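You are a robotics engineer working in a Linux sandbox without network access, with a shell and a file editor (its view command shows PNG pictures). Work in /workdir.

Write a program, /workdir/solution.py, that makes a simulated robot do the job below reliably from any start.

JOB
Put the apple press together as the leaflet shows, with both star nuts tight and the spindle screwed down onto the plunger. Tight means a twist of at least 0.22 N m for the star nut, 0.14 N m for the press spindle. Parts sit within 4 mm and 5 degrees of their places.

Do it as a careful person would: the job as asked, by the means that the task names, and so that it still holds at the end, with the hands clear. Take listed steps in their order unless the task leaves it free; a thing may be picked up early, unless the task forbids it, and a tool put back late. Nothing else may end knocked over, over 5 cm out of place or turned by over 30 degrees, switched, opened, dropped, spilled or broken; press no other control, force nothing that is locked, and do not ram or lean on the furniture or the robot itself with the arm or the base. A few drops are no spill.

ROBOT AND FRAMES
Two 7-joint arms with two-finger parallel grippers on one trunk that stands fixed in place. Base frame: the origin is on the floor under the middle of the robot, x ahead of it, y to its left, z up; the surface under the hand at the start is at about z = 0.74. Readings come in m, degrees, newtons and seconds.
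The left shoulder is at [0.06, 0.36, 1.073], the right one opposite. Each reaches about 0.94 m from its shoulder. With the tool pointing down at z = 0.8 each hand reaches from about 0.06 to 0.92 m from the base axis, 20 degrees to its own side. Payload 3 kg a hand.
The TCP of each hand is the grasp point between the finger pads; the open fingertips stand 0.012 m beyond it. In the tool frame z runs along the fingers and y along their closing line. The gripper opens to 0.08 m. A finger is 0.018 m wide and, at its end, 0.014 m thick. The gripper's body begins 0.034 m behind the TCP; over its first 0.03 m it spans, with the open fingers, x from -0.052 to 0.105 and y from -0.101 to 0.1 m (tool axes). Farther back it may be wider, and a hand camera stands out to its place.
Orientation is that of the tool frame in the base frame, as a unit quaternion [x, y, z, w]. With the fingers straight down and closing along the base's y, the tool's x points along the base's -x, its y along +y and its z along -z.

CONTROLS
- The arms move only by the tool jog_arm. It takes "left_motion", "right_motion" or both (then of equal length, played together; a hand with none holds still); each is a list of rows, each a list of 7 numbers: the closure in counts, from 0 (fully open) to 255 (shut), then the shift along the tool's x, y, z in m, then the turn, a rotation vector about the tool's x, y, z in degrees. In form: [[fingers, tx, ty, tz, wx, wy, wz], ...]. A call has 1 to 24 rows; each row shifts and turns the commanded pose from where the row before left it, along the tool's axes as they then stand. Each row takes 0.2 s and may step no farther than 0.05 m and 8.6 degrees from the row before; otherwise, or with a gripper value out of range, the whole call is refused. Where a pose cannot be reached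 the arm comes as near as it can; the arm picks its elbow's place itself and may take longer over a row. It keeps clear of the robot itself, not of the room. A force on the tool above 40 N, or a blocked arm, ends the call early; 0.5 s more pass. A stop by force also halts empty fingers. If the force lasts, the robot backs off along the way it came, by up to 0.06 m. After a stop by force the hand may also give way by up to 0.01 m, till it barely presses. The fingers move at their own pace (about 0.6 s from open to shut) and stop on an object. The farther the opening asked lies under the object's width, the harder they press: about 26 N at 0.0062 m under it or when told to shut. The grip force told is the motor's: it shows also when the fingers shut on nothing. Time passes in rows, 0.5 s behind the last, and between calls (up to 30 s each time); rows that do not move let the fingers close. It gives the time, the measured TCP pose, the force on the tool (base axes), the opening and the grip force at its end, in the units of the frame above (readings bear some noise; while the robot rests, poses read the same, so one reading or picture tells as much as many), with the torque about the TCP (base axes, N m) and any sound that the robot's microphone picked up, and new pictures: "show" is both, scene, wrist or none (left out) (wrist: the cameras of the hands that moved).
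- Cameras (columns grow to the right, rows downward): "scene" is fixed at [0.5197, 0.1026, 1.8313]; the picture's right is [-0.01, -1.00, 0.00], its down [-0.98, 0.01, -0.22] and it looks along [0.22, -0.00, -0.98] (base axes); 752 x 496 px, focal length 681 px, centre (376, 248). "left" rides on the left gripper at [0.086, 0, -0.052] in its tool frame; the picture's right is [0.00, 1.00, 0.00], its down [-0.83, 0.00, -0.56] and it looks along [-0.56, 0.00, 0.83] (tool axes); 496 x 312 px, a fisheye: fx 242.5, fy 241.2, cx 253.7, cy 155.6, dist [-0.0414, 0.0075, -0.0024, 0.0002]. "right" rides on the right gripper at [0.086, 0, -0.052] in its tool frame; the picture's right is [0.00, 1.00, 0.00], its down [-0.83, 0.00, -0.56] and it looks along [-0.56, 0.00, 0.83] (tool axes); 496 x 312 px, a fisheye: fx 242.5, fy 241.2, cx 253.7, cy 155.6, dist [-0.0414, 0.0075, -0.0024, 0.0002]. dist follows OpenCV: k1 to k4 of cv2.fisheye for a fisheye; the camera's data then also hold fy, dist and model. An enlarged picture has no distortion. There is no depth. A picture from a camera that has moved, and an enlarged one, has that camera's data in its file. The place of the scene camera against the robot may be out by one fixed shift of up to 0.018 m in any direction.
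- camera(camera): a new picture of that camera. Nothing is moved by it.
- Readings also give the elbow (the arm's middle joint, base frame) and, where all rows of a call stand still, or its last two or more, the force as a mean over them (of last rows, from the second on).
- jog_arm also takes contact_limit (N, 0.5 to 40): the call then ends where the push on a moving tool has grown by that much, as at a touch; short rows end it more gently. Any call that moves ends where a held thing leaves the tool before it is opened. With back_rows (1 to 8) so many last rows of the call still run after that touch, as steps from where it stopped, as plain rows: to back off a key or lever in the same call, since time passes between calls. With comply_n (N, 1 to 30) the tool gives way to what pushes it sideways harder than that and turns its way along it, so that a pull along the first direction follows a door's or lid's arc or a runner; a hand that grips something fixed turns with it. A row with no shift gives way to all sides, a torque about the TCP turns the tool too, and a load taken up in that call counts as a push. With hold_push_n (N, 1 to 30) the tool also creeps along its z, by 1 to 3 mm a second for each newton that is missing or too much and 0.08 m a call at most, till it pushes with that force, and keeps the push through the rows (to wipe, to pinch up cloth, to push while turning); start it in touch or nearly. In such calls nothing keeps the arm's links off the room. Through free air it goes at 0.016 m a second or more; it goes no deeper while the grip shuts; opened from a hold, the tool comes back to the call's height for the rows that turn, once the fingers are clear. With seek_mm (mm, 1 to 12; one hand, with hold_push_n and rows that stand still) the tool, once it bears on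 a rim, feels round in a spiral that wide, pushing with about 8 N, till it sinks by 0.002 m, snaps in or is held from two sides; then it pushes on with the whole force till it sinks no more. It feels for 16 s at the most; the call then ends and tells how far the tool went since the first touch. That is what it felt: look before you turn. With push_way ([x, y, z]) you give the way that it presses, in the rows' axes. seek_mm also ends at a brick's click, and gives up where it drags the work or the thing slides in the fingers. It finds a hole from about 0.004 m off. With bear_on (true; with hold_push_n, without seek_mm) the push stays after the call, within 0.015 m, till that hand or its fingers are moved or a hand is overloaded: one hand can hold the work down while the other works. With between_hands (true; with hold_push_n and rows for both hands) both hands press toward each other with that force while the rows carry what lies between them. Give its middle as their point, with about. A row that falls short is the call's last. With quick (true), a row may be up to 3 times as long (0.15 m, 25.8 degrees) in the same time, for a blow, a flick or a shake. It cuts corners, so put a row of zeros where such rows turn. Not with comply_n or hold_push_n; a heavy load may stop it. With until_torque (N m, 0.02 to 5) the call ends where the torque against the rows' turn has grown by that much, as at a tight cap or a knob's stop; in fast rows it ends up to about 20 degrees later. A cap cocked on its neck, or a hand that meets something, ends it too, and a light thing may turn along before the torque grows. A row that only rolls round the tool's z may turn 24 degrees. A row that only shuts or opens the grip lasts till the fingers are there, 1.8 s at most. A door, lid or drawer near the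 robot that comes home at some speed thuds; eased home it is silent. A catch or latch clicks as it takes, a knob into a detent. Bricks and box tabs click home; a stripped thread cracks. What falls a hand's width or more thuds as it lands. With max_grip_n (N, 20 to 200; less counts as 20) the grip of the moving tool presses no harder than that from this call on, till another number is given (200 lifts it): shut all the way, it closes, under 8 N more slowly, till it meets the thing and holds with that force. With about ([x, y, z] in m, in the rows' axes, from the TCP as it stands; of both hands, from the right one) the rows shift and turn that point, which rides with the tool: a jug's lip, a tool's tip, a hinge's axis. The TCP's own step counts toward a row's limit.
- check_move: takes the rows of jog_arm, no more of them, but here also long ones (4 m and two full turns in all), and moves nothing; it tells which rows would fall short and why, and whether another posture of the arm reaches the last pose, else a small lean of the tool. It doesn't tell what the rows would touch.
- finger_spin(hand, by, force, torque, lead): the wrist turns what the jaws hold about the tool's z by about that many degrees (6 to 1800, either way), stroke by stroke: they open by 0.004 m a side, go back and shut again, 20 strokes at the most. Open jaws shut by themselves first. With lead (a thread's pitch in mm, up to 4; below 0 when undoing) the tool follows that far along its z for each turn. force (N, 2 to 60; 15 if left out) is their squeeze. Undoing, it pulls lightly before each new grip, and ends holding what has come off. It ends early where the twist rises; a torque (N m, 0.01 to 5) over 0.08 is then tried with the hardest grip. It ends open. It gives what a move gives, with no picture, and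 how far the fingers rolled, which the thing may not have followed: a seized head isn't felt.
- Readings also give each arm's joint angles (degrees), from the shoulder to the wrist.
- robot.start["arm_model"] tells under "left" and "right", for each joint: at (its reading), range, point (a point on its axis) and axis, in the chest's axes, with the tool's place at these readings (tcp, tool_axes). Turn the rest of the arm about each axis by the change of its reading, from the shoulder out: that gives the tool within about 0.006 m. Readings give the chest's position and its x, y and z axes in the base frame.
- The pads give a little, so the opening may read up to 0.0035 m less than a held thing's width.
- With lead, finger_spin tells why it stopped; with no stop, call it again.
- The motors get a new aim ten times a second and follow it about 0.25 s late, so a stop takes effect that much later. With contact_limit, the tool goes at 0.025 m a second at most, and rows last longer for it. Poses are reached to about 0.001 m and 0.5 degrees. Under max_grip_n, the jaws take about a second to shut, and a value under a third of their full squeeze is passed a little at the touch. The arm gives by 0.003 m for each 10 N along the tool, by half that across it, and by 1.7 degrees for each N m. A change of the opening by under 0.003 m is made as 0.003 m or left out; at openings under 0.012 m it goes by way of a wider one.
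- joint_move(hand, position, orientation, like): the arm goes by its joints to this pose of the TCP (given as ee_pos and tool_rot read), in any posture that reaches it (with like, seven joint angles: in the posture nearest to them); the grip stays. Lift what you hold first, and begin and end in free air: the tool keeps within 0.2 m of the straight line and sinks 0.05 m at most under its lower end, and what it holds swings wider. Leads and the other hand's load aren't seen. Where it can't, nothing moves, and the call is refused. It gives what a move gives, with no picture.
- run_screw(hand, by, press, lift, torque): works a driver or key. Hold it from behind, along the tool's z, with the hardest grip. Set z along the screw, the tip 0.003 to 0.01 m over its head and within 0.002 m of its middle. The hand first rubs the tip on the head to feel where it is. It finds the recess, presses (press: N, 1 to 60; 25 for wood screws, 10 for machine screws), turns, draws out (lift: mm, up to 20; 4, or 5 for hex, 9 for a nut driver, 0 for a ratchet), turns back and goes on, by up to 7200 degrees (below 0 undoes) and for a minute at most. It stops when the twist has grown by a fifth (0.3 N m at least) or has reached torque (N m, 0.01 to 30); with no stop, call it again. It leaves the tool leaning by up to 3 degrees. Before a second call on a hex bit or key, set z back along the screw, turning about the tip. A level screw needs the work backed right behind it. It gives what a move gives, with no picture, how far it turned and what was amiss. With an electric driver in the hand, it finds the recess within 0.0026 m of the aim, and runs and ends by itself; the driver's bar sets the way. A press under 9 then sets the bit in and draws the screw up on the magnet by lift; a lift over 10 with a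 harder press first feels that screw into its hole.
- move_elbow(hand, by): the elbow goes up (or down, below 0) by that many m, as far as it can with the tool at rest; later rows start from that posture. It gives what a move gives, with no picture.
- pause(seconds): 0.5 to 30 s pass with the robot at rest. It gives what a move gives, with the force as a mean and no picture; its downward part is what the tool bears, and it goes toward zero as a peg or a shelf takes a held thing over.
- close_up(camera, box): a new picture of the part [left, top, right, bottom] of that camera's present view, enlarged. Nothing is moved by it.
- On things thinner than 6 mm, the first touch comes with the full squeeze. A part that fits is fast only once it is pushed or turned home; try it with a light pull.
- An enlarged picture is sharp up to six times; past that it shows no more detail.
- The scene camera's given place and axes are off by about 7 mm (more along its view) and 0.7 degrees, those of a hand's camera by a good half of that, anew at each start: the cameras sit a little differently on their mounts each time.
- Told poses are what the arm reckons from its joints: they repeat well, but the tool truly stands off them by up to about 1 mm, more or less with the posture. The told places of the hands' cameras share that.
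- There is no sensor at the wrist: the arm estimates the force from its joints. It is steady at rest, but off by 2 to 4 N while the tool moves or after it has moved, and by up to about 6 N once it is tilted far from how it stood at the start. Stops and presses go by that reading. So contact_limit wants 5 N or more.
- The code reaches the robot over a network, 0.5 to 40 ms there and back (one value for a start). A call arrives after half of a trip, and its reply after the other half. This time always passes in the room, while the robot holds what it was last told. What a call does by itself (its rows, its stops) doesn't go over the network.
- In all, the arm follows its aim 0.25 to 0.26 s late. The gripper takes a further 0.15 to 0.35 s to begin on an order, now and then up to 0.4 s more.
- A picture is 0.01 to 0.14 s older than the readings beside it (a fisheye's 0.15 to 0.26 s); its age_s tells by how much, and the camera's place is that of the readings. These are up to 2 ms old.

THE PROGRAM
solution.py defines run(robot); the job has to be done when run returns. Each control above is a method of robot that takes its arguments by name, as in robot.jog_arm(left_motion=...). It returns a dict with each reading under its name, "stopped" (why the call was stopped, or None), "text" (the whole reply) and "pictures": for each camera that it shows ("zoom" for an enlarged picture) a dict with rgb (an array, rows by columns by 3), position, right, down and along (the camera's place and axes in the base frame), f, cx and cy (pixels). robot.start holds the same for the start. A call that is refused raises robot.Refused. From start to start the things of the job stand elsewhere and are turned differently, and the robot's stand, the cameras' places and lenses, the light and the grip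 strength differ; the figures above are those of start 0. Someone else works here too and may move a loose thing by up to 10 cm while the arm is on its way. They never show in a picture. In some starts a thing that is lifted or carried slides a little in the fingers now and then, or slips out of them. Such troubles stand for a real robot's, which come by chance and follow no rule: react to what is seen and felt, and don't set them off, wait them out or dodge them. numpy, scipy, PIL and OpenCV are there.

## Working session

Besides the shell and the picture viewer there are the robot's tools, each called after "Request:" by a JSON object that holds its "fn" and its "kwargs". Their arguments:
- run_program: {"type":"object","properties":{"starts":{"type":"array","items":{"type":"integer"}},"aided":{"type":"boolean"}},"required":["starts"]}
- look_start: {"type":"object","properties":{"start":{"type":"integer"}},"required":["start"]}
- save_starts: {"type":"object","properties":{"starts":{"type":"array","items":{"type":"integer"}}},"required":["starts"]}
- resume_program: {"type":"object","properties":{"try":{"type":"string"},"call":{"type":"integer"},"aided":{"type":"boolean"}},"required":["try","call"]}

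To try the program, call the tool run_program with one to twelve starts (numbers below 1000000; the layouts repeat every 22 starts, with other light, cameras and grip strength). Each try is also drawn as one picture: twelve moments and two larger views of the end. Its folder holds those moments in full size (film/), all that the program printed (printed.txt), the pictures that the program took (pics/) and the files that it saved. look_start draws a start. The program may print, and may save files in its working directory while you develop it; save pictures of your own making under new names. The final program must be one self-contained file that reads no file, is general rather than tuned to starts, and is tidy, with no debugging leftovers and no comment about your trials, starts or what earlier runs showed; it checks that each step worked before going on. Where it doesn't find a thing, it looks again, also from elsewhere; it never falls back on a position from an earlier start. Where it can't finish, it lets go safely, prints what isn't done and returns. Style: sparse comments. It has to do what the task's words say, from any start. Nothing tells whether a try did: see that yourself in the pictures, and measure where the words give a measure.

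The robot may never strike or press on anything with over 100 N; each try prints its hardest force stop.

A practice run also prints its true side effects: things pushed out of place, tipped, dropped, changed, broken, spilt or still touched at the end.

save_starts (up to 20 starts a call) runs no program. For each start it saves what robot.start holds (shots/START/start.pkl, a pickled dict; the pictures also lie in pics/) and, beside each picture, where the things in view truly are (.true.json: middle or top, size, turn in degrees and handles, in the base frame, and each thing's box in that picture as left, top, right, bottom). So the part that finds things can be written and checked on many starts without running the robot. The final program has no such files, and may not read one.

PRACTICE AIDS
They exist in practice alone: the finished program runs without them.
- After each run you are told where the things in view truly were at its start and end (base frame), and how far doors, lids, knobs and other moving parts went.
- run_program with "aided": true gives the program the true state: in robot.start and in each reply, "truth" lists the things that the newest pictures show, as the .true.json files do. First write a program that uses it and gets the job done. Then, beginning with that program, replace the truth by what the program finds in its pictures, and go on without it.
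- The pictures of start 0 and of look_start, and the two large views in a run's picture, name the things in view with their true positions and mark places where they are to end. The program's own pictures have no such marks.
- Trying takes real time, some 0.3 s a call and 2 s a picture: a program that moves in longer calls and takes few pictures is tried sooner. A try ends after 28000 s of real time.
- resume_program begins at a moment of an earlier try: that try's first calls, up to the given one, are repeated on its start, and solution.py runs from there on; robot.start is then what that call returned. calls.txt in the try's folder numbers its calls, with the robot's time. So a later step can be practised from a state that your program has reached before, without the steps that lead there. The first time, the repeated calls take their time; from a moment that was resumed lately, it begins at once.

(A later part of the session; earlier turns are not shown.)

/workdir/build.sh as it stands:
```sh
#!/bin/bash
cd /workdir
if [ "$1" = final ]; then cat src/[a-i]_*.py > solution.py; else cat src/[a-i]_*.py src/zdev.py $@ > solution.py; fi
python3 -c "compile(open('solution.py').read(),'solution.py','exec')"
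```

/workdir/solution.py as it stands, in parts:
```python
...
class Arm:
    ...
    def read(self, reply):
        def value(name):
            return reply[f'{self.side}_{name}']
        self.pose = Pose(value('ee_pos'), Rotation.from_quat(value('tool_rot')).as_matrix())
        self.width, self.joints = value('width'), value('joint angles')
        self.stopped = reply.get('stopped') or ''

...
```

```bash
cd /workdir && cat src/i_job.py; cat src/zdev.py
```

```text
# ---------------------------------------------------------------- the job

ATTEMPTS = 8
# Where a part is tried when it does not go in, in units of its play.
OFFSETS = [(0, 0), (0, 0)] + [(r * np.cos(a), r * np.sin(a)) for r in (1, 2) for a in np.radians([0, 180, 60, 240, 120, 300])]
# A part that is set down at this lean tips onto its side.
TIPPING = 107


def offset(part, seat):
    """How far a part is beside and above a seat, and how far it leans."""
    pose = max((part.pose @ end for end in part.ends), key=lambda p: p.axis[2])
    return norm((pose.p - seat.p)[:2]), pose.p[2] - seat.p[2], pose.lean


def sits(part):
    beside, above, lean = offset(part, part.seat)
    if part.thread and -part.thread.travel - 0.0025 < above < -0.0025:
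        return beside < 0.008 and lean < 10
    twist = abs(wrap(part.pose.yaw - part.seat.yaw, 180)) if part.shape is BEAM else 0
    return beside < 0.0028 and abs(above) < 0.0025 and max(lean, twist) < 4.5


def squared(part, pose, seat):
    """The seat, turned about its axis as little as the part allows from the given pose."""
    R = swing(pose.axis, seat.axis) @ pose.R
    if part.shape is BEAM:
        R = turn(seat.axis * np.radians(wrap(seat.yaw - heading(R[:, 0]), 180))) @ R
    return Pose(seat.p, R)


class Job(Bench):
    def __init__(self, robot):
        super().__init__(robot)
        base = self.base
        self.undone = [
            ('dish on the base', self.install, [self.dish], base, [0, 0, PLATE]),
            ('cage in the dish', self.install, [self.cage], base, [0, 0, PLATE + 0.004]),
            ('plunger in the cage', self.install, [self.plunger], base, [0, 0, PLATE + 0.0095]),
            *[('spacer tube on its rod', self.install, self.tubes, base, [x, 0, PLATE]) for x in ENDS],
            ('cross beam on the tubes', self.install, [self.beam], base, [0, 0, 0.15]),
            *[('star nut tight', self.fasten, self.nuts, base, [x, 0, 0.181]) for x in ENDS],
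            ('spindle screwed down', self.fasten, [self.spindle], self.beam, [0, 0, 0.004])]

    def assemble(self):
        self.persist(self.calibrate)
        while self.undone:
            self.persist(*self.undone[0][1:])
            del self.undone[0]

    def attempt(self, action, *details):
        try:
            action(*details)
        except (Trouble, self.robot.Refused) as trouble:
            print('trouble:', trouble)
            return False
        return True

    def persist(self, action, *details):
        for _ in range(ATTEMPTS):
            if self.attempt(action, *details):
                return
            self.recover()
        raise GiveUp('too many attempts failed')

    # Choosing.

    def workable(self, pairs):
        """The cheapest plan between one of the pairs of sites that the arm's joints allow."""
        for _ in range(15):
            plan = min((plan for pair in pairs for plan in transfers(self.arms, *pair)), key=first, default=None)
            if not plan:
                break
            for arm in self.arms:
                if arm.wound or arm is not plan.arm:
                    self.park(arm)
            if plan.arm.can_pass(*itinerary(plan)):
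                return plan
            if plan.arm.can_pass(*itinerary(plan)[:3]):
                plan.target.bar(plan.arm, plan.place)
            else:
                plan.source.bar(plan.arm, plan.pick)
        return None

    def spots(self, part, near, lean):
        """Free resting poses on the part of the table where the kit was laid out, nearest first."""
        low, high = self.area
        places = sorted(grid(span(low[0], high[0], 0.04), span(low[1], high[1], 0.04), [TABLE]), key=lambda p: norm(p - near))
        yaws = range(0, 360, 30) if lean % 180 or part.shape is BEAM else [0]
        bodies = (Thing(part.shape, resting(part.shape, rz(yaw) @ ry(lean)).moved(place)) for place in places for yaw in yaws)
        free = (b.pose for b in bodies if (b.surface[:, :2] > low).all() and spare(b, self.things(part)) > 0.025)
        return itertools.islice(free, 120)

    def relay(self, source, goals):
        """A plan to a spot from which the goals are fewer moves away; else to one where the part lies more upright."""
        part, midway = source.part, (source.pose.p + goals[0].pose.p) / 2 - [0.1, 0, 0]

        def sites(lean):
            return (Site(part, spot, source.things) for spot in self.spots(part, midway, lean))

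        def leads_on(site):
            site.cost = min([plan.cost for goal in goals for plan in transfers(self.arms, site, goal)], default=0.0)
            return site.cost > 0

        for lean in part.leans[:1 + (source.pose.lean > 60)]:
            useful = list(itertools.islice(filter(leads_on, sites(lean)), 8 if lean else 4))
            plan = self.workable([(source, site) for site in useful])
            if plan:
                return plan
            goals = goals + useful
        spots = (site for lean in (*part.leans[1:2], TIPPING) if lean < source.pose.lean - 10 for site in sites(lean))
        return next(filter(None, (self.workable([(source, site)]) for site in spots)), None)

    def choose(self, parts, seat):
        """A plan that brings one of the parts to the seat, or at least nearer to that."""
        options = []
        for part in parts:
            others = self.things(part)
            # A tube may slide the last bit down its rod by itself, where the hand cannot follow.
            targets = [Site(part, seat.raised(short), others, part.entry + HOVER - short, 10 * short)
                       for short in ((0, 0.02, 0.036) if part.shape is TUBE else (0,))]
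            ends = [part.pose @ end for end in part.ends]
            options += [(Site(part, pose, others), targets) for pose in ends if pose.lean < 120 or len(ends) == 1]
        plan = self.workable([(source, target) for source, targets in options for target in targets])
        for source, targets in options:
            plan = plan or self.relay(source, targets)
        if not plan:
            for part in parts:
                part.lose()
            raise Trouble(f'no way to bring the {parts[0].name} to its place')
        return plan

    # Handling.

    def spot_check(self, arm, part):
        """See from the hand whether a part is where it was; returns how far it is off."""
        before = part.middle
        trial = Thing(part.shape, part.pose)
        if fit([arm.look(part.surface, 0.04)], trial, part.slack(), (), self.things(part), CLOSE_REACHES) < FAINT:
            part.lose()
            raise Trouble(f'the {part.name} is not where it was')
        part.pose = trial.pose
        return norm(part.middle - before)

    def come_to(self, arm, part, grasp, tool):
        """Bring the open fingers about a part."""
        aimed_at = part.pose.local(tool.p)
        self.travel(arm, backed(tool, grasp.standoff), grasp.opening)
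        for step, limit, leeway in ((0.008, 8, 0.012), (0.002, 6, 0.006)):
            if self.spot_check(arm, part) > leeway:
                raise Trouble(f'the {part.name} has moved')
            goal, arm.aim = Pose(part.pose.at(aimed_at), tool.R), Pose(arm.pose.p, arm.aim.R)
            if step > 0.005:
                arm.move(backed(goal, grasp.standoff))
            if norm(goal.p - arm.aim.p) > 0.001 and arm.feel(goal, step, limit) and norm(goal.p - arm.pose.p) > 0.003:
                part.lose()
                raise Trouble(f'the fingers met something at the {part.name}')

    def pick(self, plan):
        arm, part, grasp = plan.arm, plan.source.part, plan.grasp
        part.pose = min((part.pose @ end for end in part.ends), key=lambda pose: norm(pose.p - plan.source.pose.p))
        self.come_to(arm, part, grasp, plan.pick)
        if not arm.can_pass(*itinerary(plan)[2:]):
            raise Trouble(f'the {arm.side} arm cannot carry the {part.name} from this posture')
        arm.set_opening(0)
        if abs(arm.width - grasp.width) > min(0.005, 0.6 * grasp.width):
            arm.set_opening(grasp.opening)
            part.lose()
            raise Trouble(f'the {part.name} was not gripped')
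        arm.load, arm.grasp, arm.grip = part, grasp, arm.pose.inverse() @ part.pose
        clear = height(part) + plan.source.rise
        for _ in range(3):
            if arm.move(arm.aim.raised(clear - height(part)), 0.008):
                self.let_go(arm)
                raise Trouble(f'the {part.name} does not come free')
            slid = self.measure(arm, [arm.look(part.surface)])
            pads = part.pose.local(arm.pose.at([[0, side * (arm.width / 2 - 0.002), 0] for side in (-1, 1)]))
            if slid > 0.006 and part.shape.distance(pads).max() > 0.002:
                self.let_go(arm)
                raise Trouble(f'the {part.name} has slid to the fingertips')
            if height(part) > clear - 0.006:
                break

    def lower(self, arm, goal, start, beyond=0.004):
        """Lower the load from start above the goal till it bears on something."""
        for stop, step in ((start - 0.012, 0.002), (0.008, 0.005), (-beyond, 0.002)):
            if -beyond <= stop < arm.aim.p[2] - goal.p[2] and arm.feel(goal.raised(stop), step):
                break

    def release(self, arm):
        arm.load = None
        arm.set_opening(arm.grasp.opening)
        if arm.move(backed(arm.aim, arm.grasp.standoff), 0.01):
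            raise Trouble('the open hand is caught')

    def put_down(self, arm, tool):
        part = arm.load
        tool = tool.raised(-height(Thing(part.shape, tool @ arm.grip)))
        self.travel(arm, tool.raised(0.035))
        self.lower(arm, tool, 0.035, 0.008)
        part.pose, part.quality = part.pose.raised(-height(part)), 0.0
        self.release(arm)
        if part.pose.lean > 3:
            part.lose()

    def views_of(self, part, arms):
        views = [arm.look(part.surface) for arm in arms]
        if part.shape in (TUBE, BEAM):
            mouths = [[x, 0, 0] for x in ENDS] if part.shape is BEAM else [[0, 0, 0]]
            views += [arms[-1].look(part.pose.at(mouth), 0.05) for mouth in mouths]
        return views

    def insert(self, plan):
        """Line the held part up with its seat, lower it in and let go."""
        arm, part, target = plan.arm, plan.arm.load, plan.target.pose
        hover = plan.target.rise
        brink = hover - HOVER + 0.005

        def lined_up():
            return squared(part, plan.place @ arm.grip, target) @ arm.grip.inverse()

        self.travel(arm, lined_up().raised(hover))
        stops = [lined_up().raised(h) for h in span(0, hover, 0.04)] + [backed(lined_up(), arm.grasp.standoff)]
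        self.watch([arm.other], part, (arm.pose @ CAMERA).p, stops)
        for x, y in OFFSETS:
            self.measure(arm, self.views_of(part, (arm, arm.other)), [part.support])
            goal = lined_up().moved(part.play * np.array([x, y, 0]))
            if min(room(arm, goal.raised(h), arm.width, self.things(part)) for h in span(0, brink, 0.025)) < -0.004:
                raise Trouble(f'the {part.name} sits too far askew in the hand')
            if not arm.can_pass(goal.raised(brink), goal):
                raise Trouble(f'the {arm.side} arm cannot lower the {part.name} from this posture')
            arm.settle(goal.raised(brink), arm.grip.p)
            self.lower(arm, goal, brink, 0.004 * (target.p[2] == part.seat.p[2]))
            if offset(part, target)[1] < min(part.entry / 2, 0.008):
                break
            arm.move(goal.raised(hover), 0.006)
        else:
            raise Trouble(f'the {part.name} does not go in')
        part.pose = squared(part, part.pose, part.seat)
        self.release(arm)
        self.inspect(part, self.views_of(part, (arm, arm.other)))

    def inspect(self, part, views):
        trial, support = Thing(part.shape, part.pose), part.support
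        quality = fit(views, trial, [0.002] * 3 + [0.02] * 3, [support], self.things(part, support), CLOSE_REACHES, DRIFT)
        part.pose = trial.pose
        if quality < FAINT or not sits(part):
            part.lose()
            raise Trouble(f'the {part.name} is not seen to sit right')

    def install(self, parts, support, place):
        """Bring one of the parts to its seat; returns that part."""
        loose = [part for part in parts if not part.seated]
        for part in loose:
            part.support, part.place = support, place
        for _ in range(6):
            if not any(part.pose and sits(part) for part in loose):
                self.survey(loose)
            seat = loose[0].seat
            for part in loose:
                if part.pose and sits(part):
                    pose = max((part.pose @ end for end in part.ends), key=lambda p: p.axis[2])
                    part.pose = squared(part, pose, Pose([*pose.p[:2], pose.p[2] if part.thread else seat.p[2]], seat.R))
                    part.seated = True
                    return part
            if self.beam in loose and self.beam.pose.lean > 60:
                self.topple(self.beam)
                continue
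            plan = self.choose([part for part in loose if part.pose], seat)
            plan.grasp.cost += 0.35  # should this fail, another grasp gets its turn
            self.pick(plan)
            if norm((plan.target.pose.p - seat.p)[:2]) < 0.001:
                self.insert(plan)
            else:
                self.put_down(plan.arm, plan.place)
        raise Trouble(f'the {parts[0].name} has not reached its place')

    def fasten(self, parts, support, place):
        """Set a threaded part in its place, unless it is there already, and screw it tight."""
        started = [part for part in parts if part.seated and part.place == place]
        if started:
            self.follow_base(self.take_stations(STATIONS[0]))
        part = started[0] if started else self.install(parts, support, place)
        grasp = part.grasps[0]
        site = Site(part, part.pose, self.things(part), 0)
        (_, tool), arm = min(((site.access(arm, grasp), arm) for arm in self.arms), key=lambda option: option[0][0])
        if not tool:
            raise GiveUp(f'neither hand can turn the {part.name}')
        self.park(arm.other)
        self.come_to(arm, part, grasp, tool)
        for spins in range(8):
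            firm = arm.spin(part.thread.pitch)
            depth = self.follow_thread(arm, part)
            if firm and depth > part.thread.travel - 0.0015:
                self.nip_up(arm, part)
                arm.move(backed(arm.aim, grasp.standoff), 0.01)
                return
            if spins and depth < 0.002:
                part.lose()
                raise Trouble(f'the {part.name} does not take its thread')
        raise Trouble(f'the {part.name} does not come tight')

    def follow_thread(self, arm, part):
        """See how a part stands on its thread and centre the open fingers on it; returns how far down it has come."""
        if norm((arm.pose.p - part.pose.p)[:2]) > 0.008:
            raise Trouble(f'the fingers have come off the {part.name}')
        view = arm.look(part.surface, 0.04)
        screens = self.things(part, part.support)
        seeds = [Pose(part.seat.p, rz(yaw)) for yaw in range(0, part.thread.sector, 6)]
        rated = [(0.0, None)]
        for _, pose in scan([view], part.shape, seeds, grid([0], [0], span(-0.015, 0.004, 0.001)), 0.001, self.things(part))[:3]:
            trial = Thing(part.shape, pose)
            slack = [0.0005, 0.0005, 0.003, 0.01, 0.01, 0.1]
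            rated.append((fit([view], trial, slack, [part.support], screens, CLOSE_REACHES, DRIFT), trial.pose))
        quality, pose = max(rated, key=first)
        if quality < FAINT:
            part.lose()
            raise Trouble(f'the {part.name} is not seen on its thread')
        part.pose = Pose([*part.seat.p[:2], pose.p[2]], rz(pose.yaw))
        arm.opening = part.grasps[0].opening
        arm.move(Pose(part.pose.at(part.grasps[0].pose.p) - view.shift, swing(arm.aim.axis, -UP) @ arm.aim.R), 0.005)
        return part.seat.p[2] - part.pose.p[2]

    def nip_up(self, arm, part):
        """Turn a firm knob a little further, with the pads on the flanks of its lobes, unless they keep slipping."""
        _, _, sector, left, squeeze = part.thread
        for _ in range(3):
            before = part.pose.yaw
            back = (before + sector / 4 - heading(arm.aim.R[:, 1])) % (sector / 2)
            arm.wrench(back, np.clip(left + 6, 12, 24), squeeze)
            self.follow_thread(arm, part)
            left -= wrap(before - part.pose.yaw, sector)
            if left < 3:
                break

    # Getting out of trouble.

    def topple(self, beam):
        """Push a beam that lies on its side over onto its foot, with a finger on either side of its boss."""
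        way, opening, options = -unit(beam.pose.axis * [1, 1, 0]), 0.05, []
        start = np.r_[beam.middle[:2], TABLE + 0.039] - 0.026 * way
        for arm, tilt, roll in itertools.product(self.arms, (0, 20, -20), (0, 180)):
            tool = Pose(start, orient(heading(way), tilt, roll))
            stops = [tool.raised(0.06), tool, tool.moved(0.042 * way)]
            if all(arm.reaches(stop) and room(arm, stop, opening, self.things(beam)) > 0 for stop in stops):
                options.append((arm.strain(tool) + abs(tilt) / 50, arm, stops))
        if not options:
            beam.lose()
            raise Trouble('the cross beam cannot be righted where it lies')
        _, arm, (above, behind, beyond) = min(options, key=first)
        self.park(arm.other)
        self.travel(arm, above, opening)
        beam.lose()
        if not arm.feel(behind, 0.005):
            arm.feel(beyond, 0.004, 10)
        arm.move(arm.aim.raised(0.06), 0.01)

    def set_aside(self, arm):
        """Put the held part on a free spot, however it sits in the hand."""
        part = arm.load
        others = self.things(part)
        self.measure(arm, [arm.look(part.surface)])
        for lean in part.leans[:1 if part is self.beam else None]:
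            for spot in self.spots(part, part.middle, lean):
                poses = [squared(part, part.pose, spot)] + [spot @ spin for spin in part.spins]
                tool = access(arm, arm.grasp, [pose @ arm.grip.inverse() for pose in poses], 0.03, others)[1]
                if tool and arm.can_pass(tool.raised(0.035), tool):
                    return self.put_down(arm, tool)
        raise Trouble(f'no place to put the {part.name}')

    def let_go(self, arm):
        """Lower the load where it is till it bears, and open."""
        part = arm.load
        arm.feel(arm.aim.raised(-height(part) - 0.005), 0.004)
        part.lose()
        self.release(arm)

    def draw_back(self, arm):
        if room(arm, arm.pose, OPEN, self.things()) < 0.02 or arm.pose.p[2] < TABLE + 0.24:
            if arm.opening < 0.0015 < arm.width:
                arm.set_opening(min(arm.width + 0.024, OPEN))
            arm.feel(backed(arm.aim, 0.05), 0.005, 10)

    def recover(self):
        """Empty the hands and draw them back."""
        for arm in self.arms:
            for remedy in (self.set_aside, self.let_go):
                if arm.load:
                    self.attempt(remedy, arm)
            if not arm.load:
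                self.attempt(self.draw_back, arm)


def run(robot):
    job = Job(robot)
    try:
        job.assemble()
    except GiveUp as reason:
        print(f'stopped, as {reason}; not done: ' + ', '.join(step[0] for step in job.undone))
        job.recover()
    for arm in job.arms:
        job.attempt(job.park, arm)


# ======================= development hooks (not part of the final program)
import pickle, time, sys, traceback
np.set_printoptions(precision=1, suppress=True, linewidth=200)
LOG, TAG, T0, ROBOT, JOB = [], [''], time.time(), [None], [None]
NAMES = {'juice dish': 'juice dish', 'cage': 'slatted cage', 'plunger': 'press plunger', 'spacer tube': 'spacer tube', 'cross beam': 'cross beam', 'star nut': 'star nut', 'spindle': 'press spindle', 'peg block': 'peg block', 'base': 'apple press base'}
OUT = open('dev.txt', 'w')
def say(*a):
    print('%4.0f' % (time.time() - T0), *a, file=OUT, flush=True)
def mm(v): return ','.join('%.1f' % (x * 1000) for x in np.atleast_1d(v))
def desc(t):
    lean = np.degrees(np.arccos(-t.axis[2]))
    return f'({mm(t.p)}) lean{lean:.0f}@{heading(t.axis):.0f} camdir{t.yaw:.0f}'
TRUTH = [[]]; OLD = [None]
class Spy:
    def __init__(s, robot): s.r = robot; s.start = robot.start; s.Refused = robot.Refused; s.n = 0; s.t = 0
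    def __getattr__(s, name):
        f = getattr(s.r, name)
        def g(**k):
            r = f(**k); s.n += 1; s.last = r; s.t = r.get('time', s.t)
            if r.get('truth'): TRUTH[0] = r['truth']
            if name == 'check_move' and 'fall short' in r['text']: say('   check_move:', TAG[0], r['text'][:170].replace('\n', ' '))
            if name == 'finger_spin' or r.get('stopped') and 'contact_limit' not in k and 'until_torque' not in k or 'heard' in r['text']:
                say('   call', s.n, name, [l for l in r['text'].split('\n') if l.startswith(('stop', 'fingers r', 'heard')) or 'heard' in l])
            return r
        return g
def true_of(part):
    c = [t for t in TRUTH[0] if t['name'] == NAMES.get(getattr(part, 'name', ''))]
    if not c or not part.pose: return ''
    t = min(c, key=lambda t: norm(np.array(t['centre']) - part.middle))
    return f" | true-est {mm(np.array(t['centre']) - part.middle)} tilt {t['tilt']}"
def pose_of(t): return t.pose and (t.pose.p, t.pose.R)
_V = View.__init__
def _init(self, picture, tool, width, mount, shift, screens=()):
    _V(self, picture, tool, width, mount, shift, screens)
    job = JOB[0]; self.n = len(LOG)
    LOG.append(dict(tag=TAG[0], pic=picture, p=tool.p, R=tool.R, w=width, hand='left' if mount is job.arms[0].mount else 'right', mount=mount, call=ROBOT[0].n,
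                    other=[(s.pose.p, s.pose.R) for s in screens[:1]], arms=[(a.pose.p, a.pose.R, a.width) for a in job.arms], truth=TRUTH[0],
                    things=[(getattr(t, 'name', 'leaflet'), pose_of(t)) for t in (job.base, job.block, job.leaflet, *job.parts)]))
View.__init__ = _init
QUAL = []
_fit = fit
def fit(views, thing, *a, **k):
    q = _fit(views, thing, *a, **k); QUAL.append(q); return q
def hook(cls, name, after=None, before=None):
    f = getattr(cls, name)
    def g(self, *a, **k):
        old = TAG[0]; TAG[0] = name; t = time.time(); n0 = len(QUAL); v0 = len(LOG)
        if before: before(self, *a, **k)
        try:
            r = f(self, *a, **k)
        except (Trouble, GiveUp) as e:
            if not getattr(e, 'said', 0): say(f'!! {name}: {e}', 'q', np.round(QUAL[n0:][-6:], 2).tolist(), f'call {ROBOT[0].n} view {len(LOG) - 1}'); e.said = 1
            raise
        finally:
            TAG[0] = old
        if after:
            s = after(self, r, *a, **k)
            if s is not None: say(name, s, 'q' + ','.join('%.2f' % q for q in QUAL[n0:][-7:]) if QUAL[n0:] and name not in ('survey', 'calibrate', 'find', 'best_fit', 'examine', 'install', 'pick') else '', f'[{time.time() - t:.0f}s c{ROBOT[0].n} v{len(LOG) - 1}]')
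        return r
    setattr(cls, name, g)
def state(p): return f'{p.name} ({mm(p.pose.p)}) lean{p.pose.lean:.1f}' + true_of(p) if p.pose else p.name + ' None'
hook(Bench, 'calibrate', lambda s, r: f'{mm(s.base.pose.p)} yaw {s.base.pose.yaw:.2f} q{QUAL[-1]:.2f} L {mm(s.arms[0].mount)} R {mm(s.arms[1].mount)}')
hook(Bench, 'find', lambda s, r, p, *v: state(p))
hook(Bench, 'best_fit', lambda s, r, p, seeds, *v, **k: f'{p.name} seeds {len(seeds)} -> {r[0]:.2f}' + (f' ({mm(r[1].at(p.shape.middle))}) lean{r[1].lean:.0f}' if r[1] else ''))
hook(Bench, 'examine', lambda s, r, p: state(p))
hook(Bench, 'find_leaflet', lambda s, r, v: s.leaflet.pose and mm(s.leaflet.pose.p))
hook(Bench, 'refresh', lambda s, r, v, p: None if p.pose else p.name + ' LOST')
hook(Bench, 'survey')
hook(Bench, 'watch', lambda s, arm, *a, **k: arm.side + desc(arm.pose))
hook(Bench, 'measure', lambda s, r, arm, views, *a: state(arm.load) + f' slid {mm(r)} shifts ' + ' '.join(mm(v.shift) for v in views[:2]))
hook(Job, 'choose', lambda s, r, ps, seat: f'{r.source.part.name} {r.arm.side} grasp{r.source.part.grasps.index(r.grasp)} cost {r.cost:.2f} pick{desc(r.pick)} place{desc(r.place)}' + (f' RELAY lean{r.target.pose.lean:.0f}' if norm((r.target.pose.p - seat.p)[:2]) > 0.001 else ''))
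hook(Job, 'spot_check', lambda s, r, arm, p: state(p) + f' off {mm(r)}')
hook(Arm, 'unwind', lambda s, r: f'{s.side} {np.round(s.joints).tolist()} off {mm(s.pose.p - s.aim.p)}', lambda s: say('   wound', s.side, np.round(s.joints).tolist())); hook(Job, 'workable'); hook(Job, 'come_to'); hook(Job, 'insert'); hook(Job, 'install', lambda s, r, *a: r.name); hook(Job, 'fasten'); hook(Job, 'recover'); hook(Bench, 'travel')
hook(Job, 'topple', lambda s, r, b: '## toppled ' + str([(mm(t['centre']), t['tilt']) for t in TRUTH[0] if t['name'] == 'cross beam'])); hook(Job, 'set_aside', lambda s, r, arm: desc(arm.pose)); hook(Job, 'let_go', lambda s, r, arm: desc(arm.pose))
hook(Job, 'pick', lambda s, r, plan: f'w {mm(plan.arm.width)} J {np.round(plan.arm.joints).tolist()}')
hook(Job, 'lower', lambda s, r, arm, goal, *a: f'at {mm(arm.pose.p - goal.p)} stopped {bool(arm.stopped)} F {ROBOT[0].last.get(arm.side + "_ft_force")} J {np.round(arm.joints).astype(int).tolist()} b{arm.bend(arm.pose):.0f}')
hook(Job, 'inspect', lambda s, r, p, *a: state(p) + f' off {mm(p.pose.p - p.seat.p)}')
hook(Job, 'follow_thread', lambda s, r, arm, p, *a: state(p) + f' yaw {p.pose.yaw:.1f} tool {mm(arm.pose.p)}')
hook(Bench, 'follow_base', lambda s, r, v: None if s.base.pose is OLD[0] else f'## base moved by {mm(s.base.pose.p - OLD[0].p)} yaw {s.base.pose.yaw - OLD[0].yaw:.1f}', lambda s, v: OLD.__setitem__(0, s.base.pose))
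hook(Arm, 'wrench', lambda s, r, *a: str(np.round(a)) + str([(t['name'][-4:], mm(t['centre'][:2]), t['yaw']) for t in TRUTH[0] if t['name'] == 'apple press base' or norm(np.array(t['centre'][:2]) - s.pose.p[:2]) < 0.01 and t['centre'][2] > 0.91]))
_follow = Arm.follow
def follow(self, poses, **o):
    r = _follow(self, poses, **o)
    if not r and (norm(self.pose.p - self.aim.p) > 0.005 or norm(rotvec(self.pose.R.T @ self.aim.R)) > 0.02):
        say('   off aim', TAG[0], self.side, mm(self.pose.p - self.aim.p), np.degrees(rotvec(self.pose.R @ self.aim.R.T)), 'n', len(poses), 'c', ROBOT[0].n, ROBOT[0].last.get(self.side + '_joint angles'), [l[:150] for l in ROBOT[0].last['text'].split('\n') if 'short' in l or 'reach' in l])
    return r
Arm.follow = follow
_B = Bench.__init__
def _binit(self, robot): JOB[0] = self; _B(self, robot)
Bench.__init__ = _binit
_run = run
def run(robot):
    ROBOT[0] = Spy(robot)
    try:
        _run(ROBOT[0])
    except Exception:
        say(traceback.format_exc()); print(traceback.format_exc()[-700:])
    finally:
        say('END undone', [u[0] for u in JOB[0].undone], 'calls', ROBOT[0].n, 'views', len(LOG), 'robot time', ROBOT[0].t)
        for l in LOG: l['pic'] = {**l['pic'], 'rgb': cv2.imencode('.jpg', l['pic']['rgb'], [cv2.IMWRITE_JPEG_QUALITY, 97])[1]}
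        pickle.dump(LOG, open('log.pkl', 'wb'))
```

```bash
cd /workdir && cat t20.py && python3 t20.py 046 | head -60; ./build.sh final; wc solution.py; python3 -m pyflakes solution.py 2>&1 | head
```

```text
import pickle,sys,glob,numpy as np
for f in sorted(glob.glob(f'runs/{sys.argv[1]}*/log.pkl')):
    L=pickle.load(open(f,'rb')); print(f); out=''
    for i,l in enumerate(L):
        if l['tag']=='follow_thread':
            T=[t for t in l['truth'] if t['name'] in('star nut','press spindle') and t['centre'][2]>0.82 and np.linalg.norm(np.array(t['centre'][:2])-l['p'][:2])<0.01]
            out+=' %d@%d'%(T[0]['yaw'],T[0]['centre'][2]*1000)
            if i+1==len(L) or L[i+1]['tag']!='follow_thread': print('   ',out); out=''
runs/046_start62/log.pkl
runs/046_start63/log.pkl
     -46@929 -46@926 -46@923 -62@923 -78@923
     -75@929 -75@926 -75@923 -92@923 -110@923
     -3@937 -3@934 0@930 -2@930
runs/046_start64/log.pkl
     -165@929 -165@926 -165@923 148@923 130@923
     -47@929 -48@926 -48@923 -58@923 -76@923
runs/046_start65/log.pkl
runs/046_start66/log.pkl
     -17@929 -17@926 -17@923 -30@923 -48@923
     -16@929 -17@926 -18@923 -31@923 -48@923
     121@937 121@934 122@930 121@930 120@930
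runs/046_start67/log.pkl
runs/046_start68/log.pkl
runs/046_start69/log.pkl
     -44@929 -45@926 -46@923 -57@923 -75@923
     -14@929 -16@926 -16@923 -31@923 -48@923
     149@937 147@934 150@930 149@930
 1798 10214 84998 solution.py
python3.13: No module named pyflakes
```

```bash
cd /workdir && python3 - <<'E'
import ast,re,collections
src=open('solution.py').read()
t=ast.parse(src)
names=collections.Counter(re.findall(r'[A-Za-z_][A-Za-z_0-9]*',src))
defs=set()
for n in ast.walk(t):
    if isinstance(n,(ast.FunctionDef,ast.ClassDef)): defs.add(n.name)
    if isinstance(n,ast.Name) and isinstance(n.ctx,ast.Store): defs.add(n.id)
    if isinstance(n,ast.Attribute) and isinstance(n.ctx,ast.Store): defs.add(n.attr)
    if isinstance(n,ast.arg): defs.add(n.arg)
print([d for d in defs if names[d]<2])
# unused locals/args
for f in ast.walk(t):
    if isinstance(f,ast.FunctionDef):
        st={n.id for n in ast.walk(f) if isinstance(n,ast.Name) and isinstance(n.ctx,ast.Store)}|{a.arg for a in f.args.args}
        ld={n.id for n in ast.walk(f) if isinstance(n,ast.Name) and isinstance(n.ctx,ast.Load)}
        u=st-ld-{'_','self'}
        if u: print(f.name,u)
print(max(map(len,src.split('\n'))))
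E
grep -n "#" solution.py | grep -v "^.*----" 
```

```text
['run', '__matmul__']
outline {'eye'}
130
281:# Tests on log(red / green), log(green / blue) and brightness against the picture's median.
590:FIRM = 0.25  # N m, with a margin over the twist that counts as tight
832:# How far a threaded part goes down, its pitch in mm, the angle between its lobes,
833:# how many degrees it is nipped up once it is firm, and the squeeze for that.
1111:# Where the two hands stand to see the whole table: first from the front, then from other sides.
1117:# Distance and tool attitude of the views of the base from which each camera's mounting is found.
1156:    # Getting about.
1207:    # Seeing.
1400:# Where a part is tried when it does not go in, in units of its play.
1402:# A part that is set down at this lean tips onto its side.
1462:    # Choosing.
1515:            # A tube may slide the last bit down its rod by itself, where the hand cannot follow.
1529:    # Handling.
1666:            plan.grasp.cost += 0.35  # should this fail, another grasp gets its turn
1732:    # Getting out of trouble.
```

Request:
{"fn": "run_program", "kwargs": {"starts": [110,111,112,113,114,115,116,117,118,119,120]}}

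```text
start 110: the program ran to its end; ended at 1717 s after 903 calls; force stops 0; side effects: none; picture: runs/048_start110/film.png
truly, at the start (base frame, m): juice dish middle [0.668, 0.342, 0.755], turned -94.0 degrees; slatted cage middle [0.823, 0.479, 0.782], turned -90.0 degrees; press plunger middle [0.824, 0.348, 0.798], turned -106.0 degrees; spacer tube middle [0.9, -0.151, 0.851], turned -114.0 degrees; spacer tube middle [0.873, -0.21, 0.851], turned -114.0 degrees; cross beam middle [0.616, -0.179, 0.755], turned -102.0 degrees; star nut middle [0.737, -0.125, 0.751], turned -65.0 degrees; star nut middle [0.706, -0.224, 0.751], turned -56.0 degrees; press spindle middle [0.839, -0.287, 0.792], turned -114.0 degrees; apple press base middle [0.77, 0.11, 0.832], turned -90.0 degrees
truly, at the end (base frame, m): juice dish middle [0.77, 0.11, 0.772], turned -153.0 degrees; slatted cage middle [0.77, 0.11, 0.803], turned -109.0 degrees; press plunger middle [0.77, 0.11, 0.824], turned -122.0 degrees; spacer tube middle [0.77, 0.007, 0.823], turned -102.0 degrees; spacer tube middle [0.768, 0.213, 0.823], turned -89.0 degrees; cross beam middle [0.77, 0.109, 0.905], turned -90.0 degrees; star nut middle [0.769, 0.213, 0.923], turned -49.0 degrees; star nut middle [0.77, 0.007, 0.923], turned -64.0 degrees; press spindle middle [0.77, 0.109, 0.93], turned -98.0 degrees

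start 111: the program ran to its end; ended at 1339 s after 658 calls; force stops 0; side effects: none; picture: runs/048_start111/film.png
truly, at the start (base frame, m): juice dish middle [0.618, 0.375, 0.755], turned -88.0 degrees; slatted cage middle [0.732, 0.541, 0.782], turned -98.0 degrees; press plunger middle [0.806, 0.402, 0.798], turned -84.0 degrees; spacer tube middle [0.881, -0.116, 0.851], turned -104.0 degrees; spacer tube middle [0.865, -0.179, 0.851], turned -104.0 degrees; cross beam middle [0.609, -0.123, 0.755], turned -113.0 degrees; star nut middle [0.712, -0.129, 0.751], turned -100.0 degrees; star nut middle [0.745, -0.236, 0.751], turned -57.0 degrees; press spindle middle [0.844, -0.262, 0.792], turned -104.0 degrees; peg block middle [0.862, -0.189, 0.78], turned -104.0 degrees; apple press base middle [0.77, 0.11, 0.832], turned -90.0 degrees
truly, at the end (base frame, m): juice dish middle [0.77, 0.11, 0.772], turned -146.0 degrees; slatted cage middle [0.769, 0.109, 0.803], turned -120.0 degrees; press plunger middle [0.77, 0.11, 0.824], turned -70.0 degrees; spacer tube middle [0.77, 0.006, 0.823], turned -90.0 degrees; spacer tube middle [0.77, 0.212, 0.823], turned -91.0 degrees; cross beam middle [0.769, 0.109, 0.905], turned -90.0 degrees; star nut middle [0.77, 0.213, 0.923], turned -125.0 degrees; star nut middle [0.77, 0.007, 0.923], turned -63.0 degrees; press spindle middle [0.769, 0.109, 0.93], turned -94.0 degrees

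start 112: the program ran to its end; ended at 1782 s after 960 calls; force stops 0; side effects: none; picture: runs/048_start112/film.png
truly, at the start (base frame, m): juice dish middle [0.678, 0.337, 0.755], turned -89.0 degrees; slatted cage middle [0.779, 0.521, 0.782], turned -69.0 degrees; press plunger middle [0.841, 0.362, 0.798], turned -70.0 degrees; spacer tube middle [0.91, -0.096, 0.851], turned -111.0 degrees; spacer tube middle [0.887, -0.156, 0.851], turned -111.0 degrees; cross beam middle [0.62, -0.11, 0.755], turned -91.0 degrees; star nut middle [0.775, -0.155, 0.751], turned -91.0 degrees; star nut middle [0.689, -0.144, 0.751], turned -56.0 degrees; press spindle middle [0.856, -0.236, 0.792], turned -111.0 degrees; peg block middle [0.883, -0.166, 0.78], turned -111.0 degrees; apple press base middle [0.77, 0.11, 0.832], turned -90.0 degrees
truly, at the end (base frame, m): juice dish middle [0.771, 0.11, 0.772], turned -134.0 degrees; slatted cage middle [0.771, 0.11, 0.803], turned -93.0 degrees; press plunger middle [0.77, 0.111, 0.824], turned 129.0 degrees; spacer tube middle [0.77, 0.007, 0.823], turned -105.0 degrees; spacer tube middle [0.771, 0.213, 0.823], turned -89.0 degrees; cross beam middle [0.769, 0.11, 0.905], turned -90.0 degrees; star nut middle [0.77, 0.007, 0.923], turned 42.0 degrees; star nut middle [0.77, 0.213, 0.923], turned -64.0 degrees; press spindle middle [0.769, 0.11, 0.93], turned -87.0 degrees
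trouble: the plunger slipped out of the left hand
trouble: the star nut slipped out of the right hand
trouble: the star nut slipped out of the right hand
trouble: the star nut slipped out of the left hand

start 113: the program ran to its end; ended at 1372 s after 681 calls; force stops 0; side effects: none; picture: runs/048_start113/film.png
truly, at the start (base frame, m): juice dish middle [0.623, 0.341, 0.755], turned -94.0 degrees; slatted cage middle [0.839, 0.506, 0.782], turned -88.0 degrees; press plunger middle [0.787, 0.341, 0.798], turned -105.0 degrees; spacer tube middle [0.813, -0.123, 0.851], turned -94.0 degrees; spacer tube middle [0.809, -0.188, 0.851], turned -94.0 degrees; cross beam middle [0.627, -0.103, 0.755], turned -91.0 degrees; star nut middle [0.709, -0.089, 0.751], turned -75.0 degrees; star nut middle [0.695, -0.175, 0.751], turned -93.0 degrees; press spindle middle [0.804, -0.273, 0.792], turned -94.0 degrees; apple press base middle [0.77, 0.11, 0.832], turned -90.0 degrees
truly, at the end (base frame, m): juice dish middle [0.771, 0.11, 0.772], turned -139.0 degrees; slatted cage middle [0.77, 0.11, 0.803], turned -98.0 degrees; press plunger middle [0.77, 0.11, 0.824], turned -105.0 degrees; spacer tube middle [0.77, 0.213, 0.823], turned -46.0 degrees; spacer tube middle [0.77, 0.007, 0.823], turned -90.0 degrees; cross beam middle [0.77, 0.11, 0.905], turned -90.0 degrees; star nut middle [0.77, 0.213, 0.923], turned -119.0 degrees; star nut middle [0.77, 0.007, 0.923], turned -105.0 degrees; press spindle middle [0.77, 0.11, 0.93], turned -82.0 degrees

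start 114: the program ran to its end; ended at 1526 s after 771 calls; force stops 0; side effects: none; picture: runs/048_start114/film.png
truly, at the start (base frame, m): juice dish middle [0.64, 0.338, 0.755], turned -87.0 degrees; slatted cage middle [0.816, 0.489, 0.782], turned -121.0 degrees; press plunger middle [0.827, 0.315, 0.798], turned -89.0 degrees; spacer tube middle [0.793, -0.113, 0.851], turned -69.0 degrees; spacer tube middle [0.817, -0.173, 0.851], turned -69.0 degrees; cross beam middle [0.596, -0.08, 0.755], turned -77.0 degrees; star nut middle [0.699, -0.071, 0.751], turned -66.0 degrees; star nut middle [0.686, -0.171, 0.751], turned -88.0 degrees; press spindle middle [0.848, -0.252, 0.792], turned -69.0 degrees; peg block middle [0.821, -0.183, 0.78], turned -69.0 degrees; apple press base middle [0.77, 0.11, 0.832], turned -90.0 degrees
truly, at the end (base frame, m): juice dish middle [0.77, 0.111, 0.772], turned -126.0 degrees; slatted cage middle [0.77, 0.11, 0.803], turned -145.0 degrees; press plunger middle [0.769, 0.111, 0.824], turned -60.0 degrees; spacer tube middle [0.77, 0.213, 0.823], turned -9.0 degrees; spacer tube middle [0.77, 0.007, 0.823], turned -60.0 degrees; cross beam middle [0.77, 0.11, 0.905], turned -90.0 degrees; star nut middle [0.77, 0.213, 0.923], turned -172.0 degrees; star nut middle [0.77, 0.007, 0.923], turned -108.0 degrees; press spindle middle [0.77, 0.11, 0.93], turned -31.0 degrees
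trouble: the star nut slipped out of the right hand

start 115: the program ran to its end; ended at 1568 s after 822 calls; force stops 0; side effects: none; picture: runs/048_start115/film.png
truly, at the start (base frame, m): juice dish middle [0.659, 0.337, 0.755], turned -85.0 degrees; slatted cage middle [0.788, 0.511, 0.782], turned -80.0 degrees; press plunger middle [0.853, 0.326, 0.798], turned -107.0 degrees; spacer tube middle [0.804, -0.094, 0.851], turned -84.0 degrees; spacer tube middle [0.811, -0.159, 0.851], turned -84.0 degrees; cross beam middle [0.595, -0.146, 0.755], turned -74.0 degrees; star nut middle [0.699, -0.138, 0.751], turned -119.0 degrees; star nut middle [0.69, -0.204, 0.751], turned -95.0 degrees; press spindle middle [0.82, -0.243, 0.792], turned -84.0 degrees; peg block middle [0.812, -0.169, 0.78], turned -84.0 degrees
truly, at the end (base frame, m): juice dish middle [0.77, 0.109, 0.772], turned -146.0 degrees; slatted cage middle [0.77, 0.11, 0.803], turned -11.0 degrees; press plunger middle [0.77, 0.109, 0.824], turned -122.0 degrees; spacer tube middle [0.771, 0.213, 0.823], turned -30.0 degrees; spacer tube middle [0.77, 0.007, 0.823], turned -84.0 degrees; cross beam middle [0.769, 0.11, 0.905], turned -90.0 degrees; star nut middle [0.77, 0.213, 0.923], turned -137.0 degrees; star nut middle [0.77, 0.007, 0.923], turned -138.0 degrees; press spindle middle [0.769, 0.11, 0.93], turned -81.0 degrees
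trouble: the cage has slid to the fingertips
trouble: the cross beam is not where it was
trouble: the cross beam slipped out of the left hand
trouble: the star nut slipped out of the right hand

start 116: the program ran to its end; ended at 1413 s after 717 calls; force stops 0; side effects: none; picture: runs/048_start116/film.png
truly, at the start (base frame, m): juice dish middle [0.66, 0.35, 0.755], turned -90.0 degrees; slatted cage middle [0.807, 0.542, 0.782], turned -63.0 degrees; press plunger middle [0.836, 0.385, 0.798], turned -81.0 degrees; spacer tube middle [0.87, -0.159, 0.851], turned -115.0 degrees; spacer tube middle [0.843, -0.218, 0.851], turned -115.0 degrees; cross beam middle [0.609, -0.125, 0.755], turned -107.0 degrees; star nut middle [0.788, -0.072, 0.751], turned -128.0 degrees; star nut middle [0.719, -0.126, 0.751], turned -97.0 degrees; press spindle middle [0.807, -0.295, 0.792], turned -115.0 degrees; peg block middle [0.839, -0.227, 0.78], turned -115.0 degrees; apple press base middle [0.77, 0.11, 0.832], turned -90.0 degrees
truly, at the end (base frame, m): juice dish middle [0.77, 0.11, 0.772], turned -146.0 degrees; slatted cage middle [0.769, 0.11, 0.803], turned -93.0 degrees; press plunger middle [0.769, 0.111, 0.824], turned -68.0 degrees; spacer tube middle [0.769, 0.007, 0.823], turned -105.0 degrees; spacer tube middle [0.77, 0.213, 0.823], turned -113.0 degrees; cross beam middle [0.769, 0.109, 0.905], turned -90.0 degrees; star nut middle [0.77, 0.007, 0.923], turned -179.0 degrees; star nut middle [0.769, 0.213, 0.923], turned -135.0 degrees; press spindle middle [0.769, 0.109, 0.93], turned -93.0 degrees

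start 117: the program ran to its end; ended at 1376 s after 666 calls; force stops 0; side effects: none; picture: runs/048_start117/film.png
truly, at the start (base frame, m): juice dish middle [0.639, 0.339, 0.755], turned -89.0 degrees; slatted cage middle [0.662, 0.52, 0.782], turned -60.0 degrees; press plunger middle [0.824, 0.354, 0.798], turned -76.0 degrees; spacer tube middle [0.884, -0.126, 0.851], turned -125.0 degrees; spacer tube middle [0.846, -0.178, 0.851], turned -125.0 degrees; cross beam middle [0.616, -0.148, 0.755], turned -84.0 degrees; star nut middle [0.691, -0.093, 0.751], turned -69.0 degrees; star nut middle [0.704, -0.166, 0.751], turned -81.0 degrees; press spindle middle [0.797, -0.248, 0.792], turned -125.0 degrees; apple press base middle [0.77, 0.11, 0.832], turned -90.0 degrees; peg block middle [0.841, -0.187, 0.78], turned -125.0 degrees
truly, at the end (base frame, m): juice dish middle [0.77, 0.111, 0.772], turned -134.0 degrees; slatted cage middle [0.77, 0.111, 0.803], turned -86.0 degrees; press plunger middle [0.77, 0.11, 0.824], turned -151.0 degrees; spacer tube middle [0.768, 0.007, 0.823], turned -105.0 degrees; spacer tube middle [0.769, 0.212, 0.823], turned -62.0 degrees; cross beam middle [0.768, 0.109, 0.905], turned -90.0 degrees; star nut middle [0.769, 0.213, 0.923], turned -95.0 degrees; star nut middle [0.769, 0.007, 0.923], turned -78.0 degrees; press spindle middle [0.768, 0.109, 0.93], turned -103.0 degrees

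start 118: the program ran to its end; ended at 1427 s after 720 calls; force stops 0; side effects: none; picture: runs/048_start118/film.png
truly, at the start (base frame, m): juice dish middle [0.629, 0.343, 0.755], turned -87.0 degrees; slatted cage middle [0.764, 0.522, 0.782], turned -81.0 degrees; press plunger middle [0.82, 0.377, 0.798], turned -91.0 degrees; spacer tube middle [0.797, -0.15, 0.851], turned -86.0 degrees; spacer tube middle [0.802, -0.214, 0.851], turned -86.0 degrees; cross beam middle [0.638, -0.209, 0.755], turned -84.0 degrees; star nut middle [0.722, -0.112, 0.751], turned -102.0 degrees; star nut middle [0.709, -0.209, 0.751], turned -82.0 degrees; press spindle middle [0.809, -0.299, 0.792], turned -86.0 degrees; apple press base middle [0.77, 0.11, 0.832], turned -90.0 degrees
truly, at the end (base frame, m): juice dish middle [0.769, 0.11, 0.772], turned -129.0 degrees; slatted cage middle [0.768, 0.11, 0.803], turned -107.0 degrees; press plunger middle [0.769, 0.11, 0.824], turned -78.0 degrees; spacer tube middle [0.769, 0.213, 0.823], turned -30.0 degrees; spacer tube middle [0.768, 0.007, 0.823], turned -90.0 degrees; cross beam middle [0.769, 0.109, 0.905], turned -90.0 degrees; star nut middle [0.77, 0.213, 0.923], turned -155.0 degrees; star nut middle [0.768, 0.007, 0.923], turned -76.0 degrees; press spindle middle [0.769, 0.109, 0.93], turned -35.0 degrees

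start 119: the program ran to its end; ended at 1381 s after 692 calls; force stops 0; side effects: none; picture: runs/048_start119/film.png
truly, at the start (base frame, m): juice dish middle [0.636, 0.333, 0.755], turned -91.0 degrees; slatted cage middle [0.71, 0.534, 0.782], turned -117.0 degrees; press plunger middle [0.794, 0.366, 0.798], turned -74.0 degrees; spacer tube middle [0.822, -0.078, 0.851], turned -82.0 degrees; spacer tube middle [0.831, -0.143, 0.851], turned -82.0 degrees; cross beam middle [0.58, -0.144, 0.755], turned -99.0 degrees; star nut middle [0.672, -0.073, 0.751], turned -98.0 degrees; star nut middle [0.667, -0.243, 0.751], turned -96.0 degrees; press spindle middle [0.843, -0.227, 0.792], turned -82.0 degrees; apple press base middle [0.77, 0.11, 0.832], turned -90.0 degrees
truly, at the end (base frame, m): juice dish middle [0.771, 0.111, 0.772], turned -136.0 degrees; slatted cage middle [0.771, 0.11, 0.803], turned -146.0 degrees; press plunger middle [0.771, 0.111, 0.824], turned -89.0 degrees; spacer tube middle [0.77, 0.213, 0.823], turned -47.0 degrees; spacer tube middle [0.77, 0.006, 0.823], turned -79.0 degrees; cross beam middle [0.769, 0.109, 0.905], turned -90.0 degrees; star nut middle [0.77, 0.213, 0.923], turned 154.0 degrees; star nut middle [0.77, 0.007, 0.923], turned -114.0 degrees; press spindle middle [0.769, 0.109, 0.93], turned -93.0 degrees

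start 120: the program ran to its end; ended at 1447 s after 724 calls; force stops 0; side effects: none; picture: runs/048_start120/film.png
truly, at the start (base frame, m): juice dish middle [0.63, 0.382, 0.755], turned -89.0 degrees; slatted cage middle [0.798, 0.523, 0.782], turned -108.0 degrees; press plunger middle [0.783, 0.341, 0.798], turned -111.0 degrees; spacer tube middle [0.784, -0.079, 0.851], turned -90.0 degrees; spacer tube middle [0.785, -0.144, 0.851], turned -90.0 degrees; cross beam middle [0.621, -0.215, 0.755], turned -97.0 degrees; star nut middle [0.703, -0.083, 0.751], turned -96.0 degrees; star nut middle [0.7, -0.234, 0.751], turned -96.0 degrees; press spindle middle [0.786, -0.229, 0.792], turned -90.0 degrees; peg block middle [0.785, -0.154, 0.78], turned -90.0 degrees; apple press base middle [0.77, 0.11, 0.832], turned -90.0 degrees
truly, at the end (base frame, m): juice dish middle [0.769, 0.109, 0.772], turned -147.0 degrees; slatted cage middle [0.769, 0.109, 0.803], turned -62.0 degrees; press plunger middle [0.77, 0.11, 0.824], turned 173.0 degrees; spacer tube middle [0.77, 0.213, 0.823], turned -75.0 degrees; spacer tube middle [0.768, 0.007, 0.823], turned -88.0 degrees; cross beam middle [0.768, 0.11, 0.905], turned -91.0 degrees; star nut middle [0.77, 0.213, 0.923], turned 164.0 degrees; star nut middle [0.768, 0.007, 0.923], turned -91.0 degrees; press spindle middle [0.768, 0.11, 0.93], turned -82.0 degrees
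trouble: the cage is not where it was
trouble: the star nut slipped out of the left hand
```

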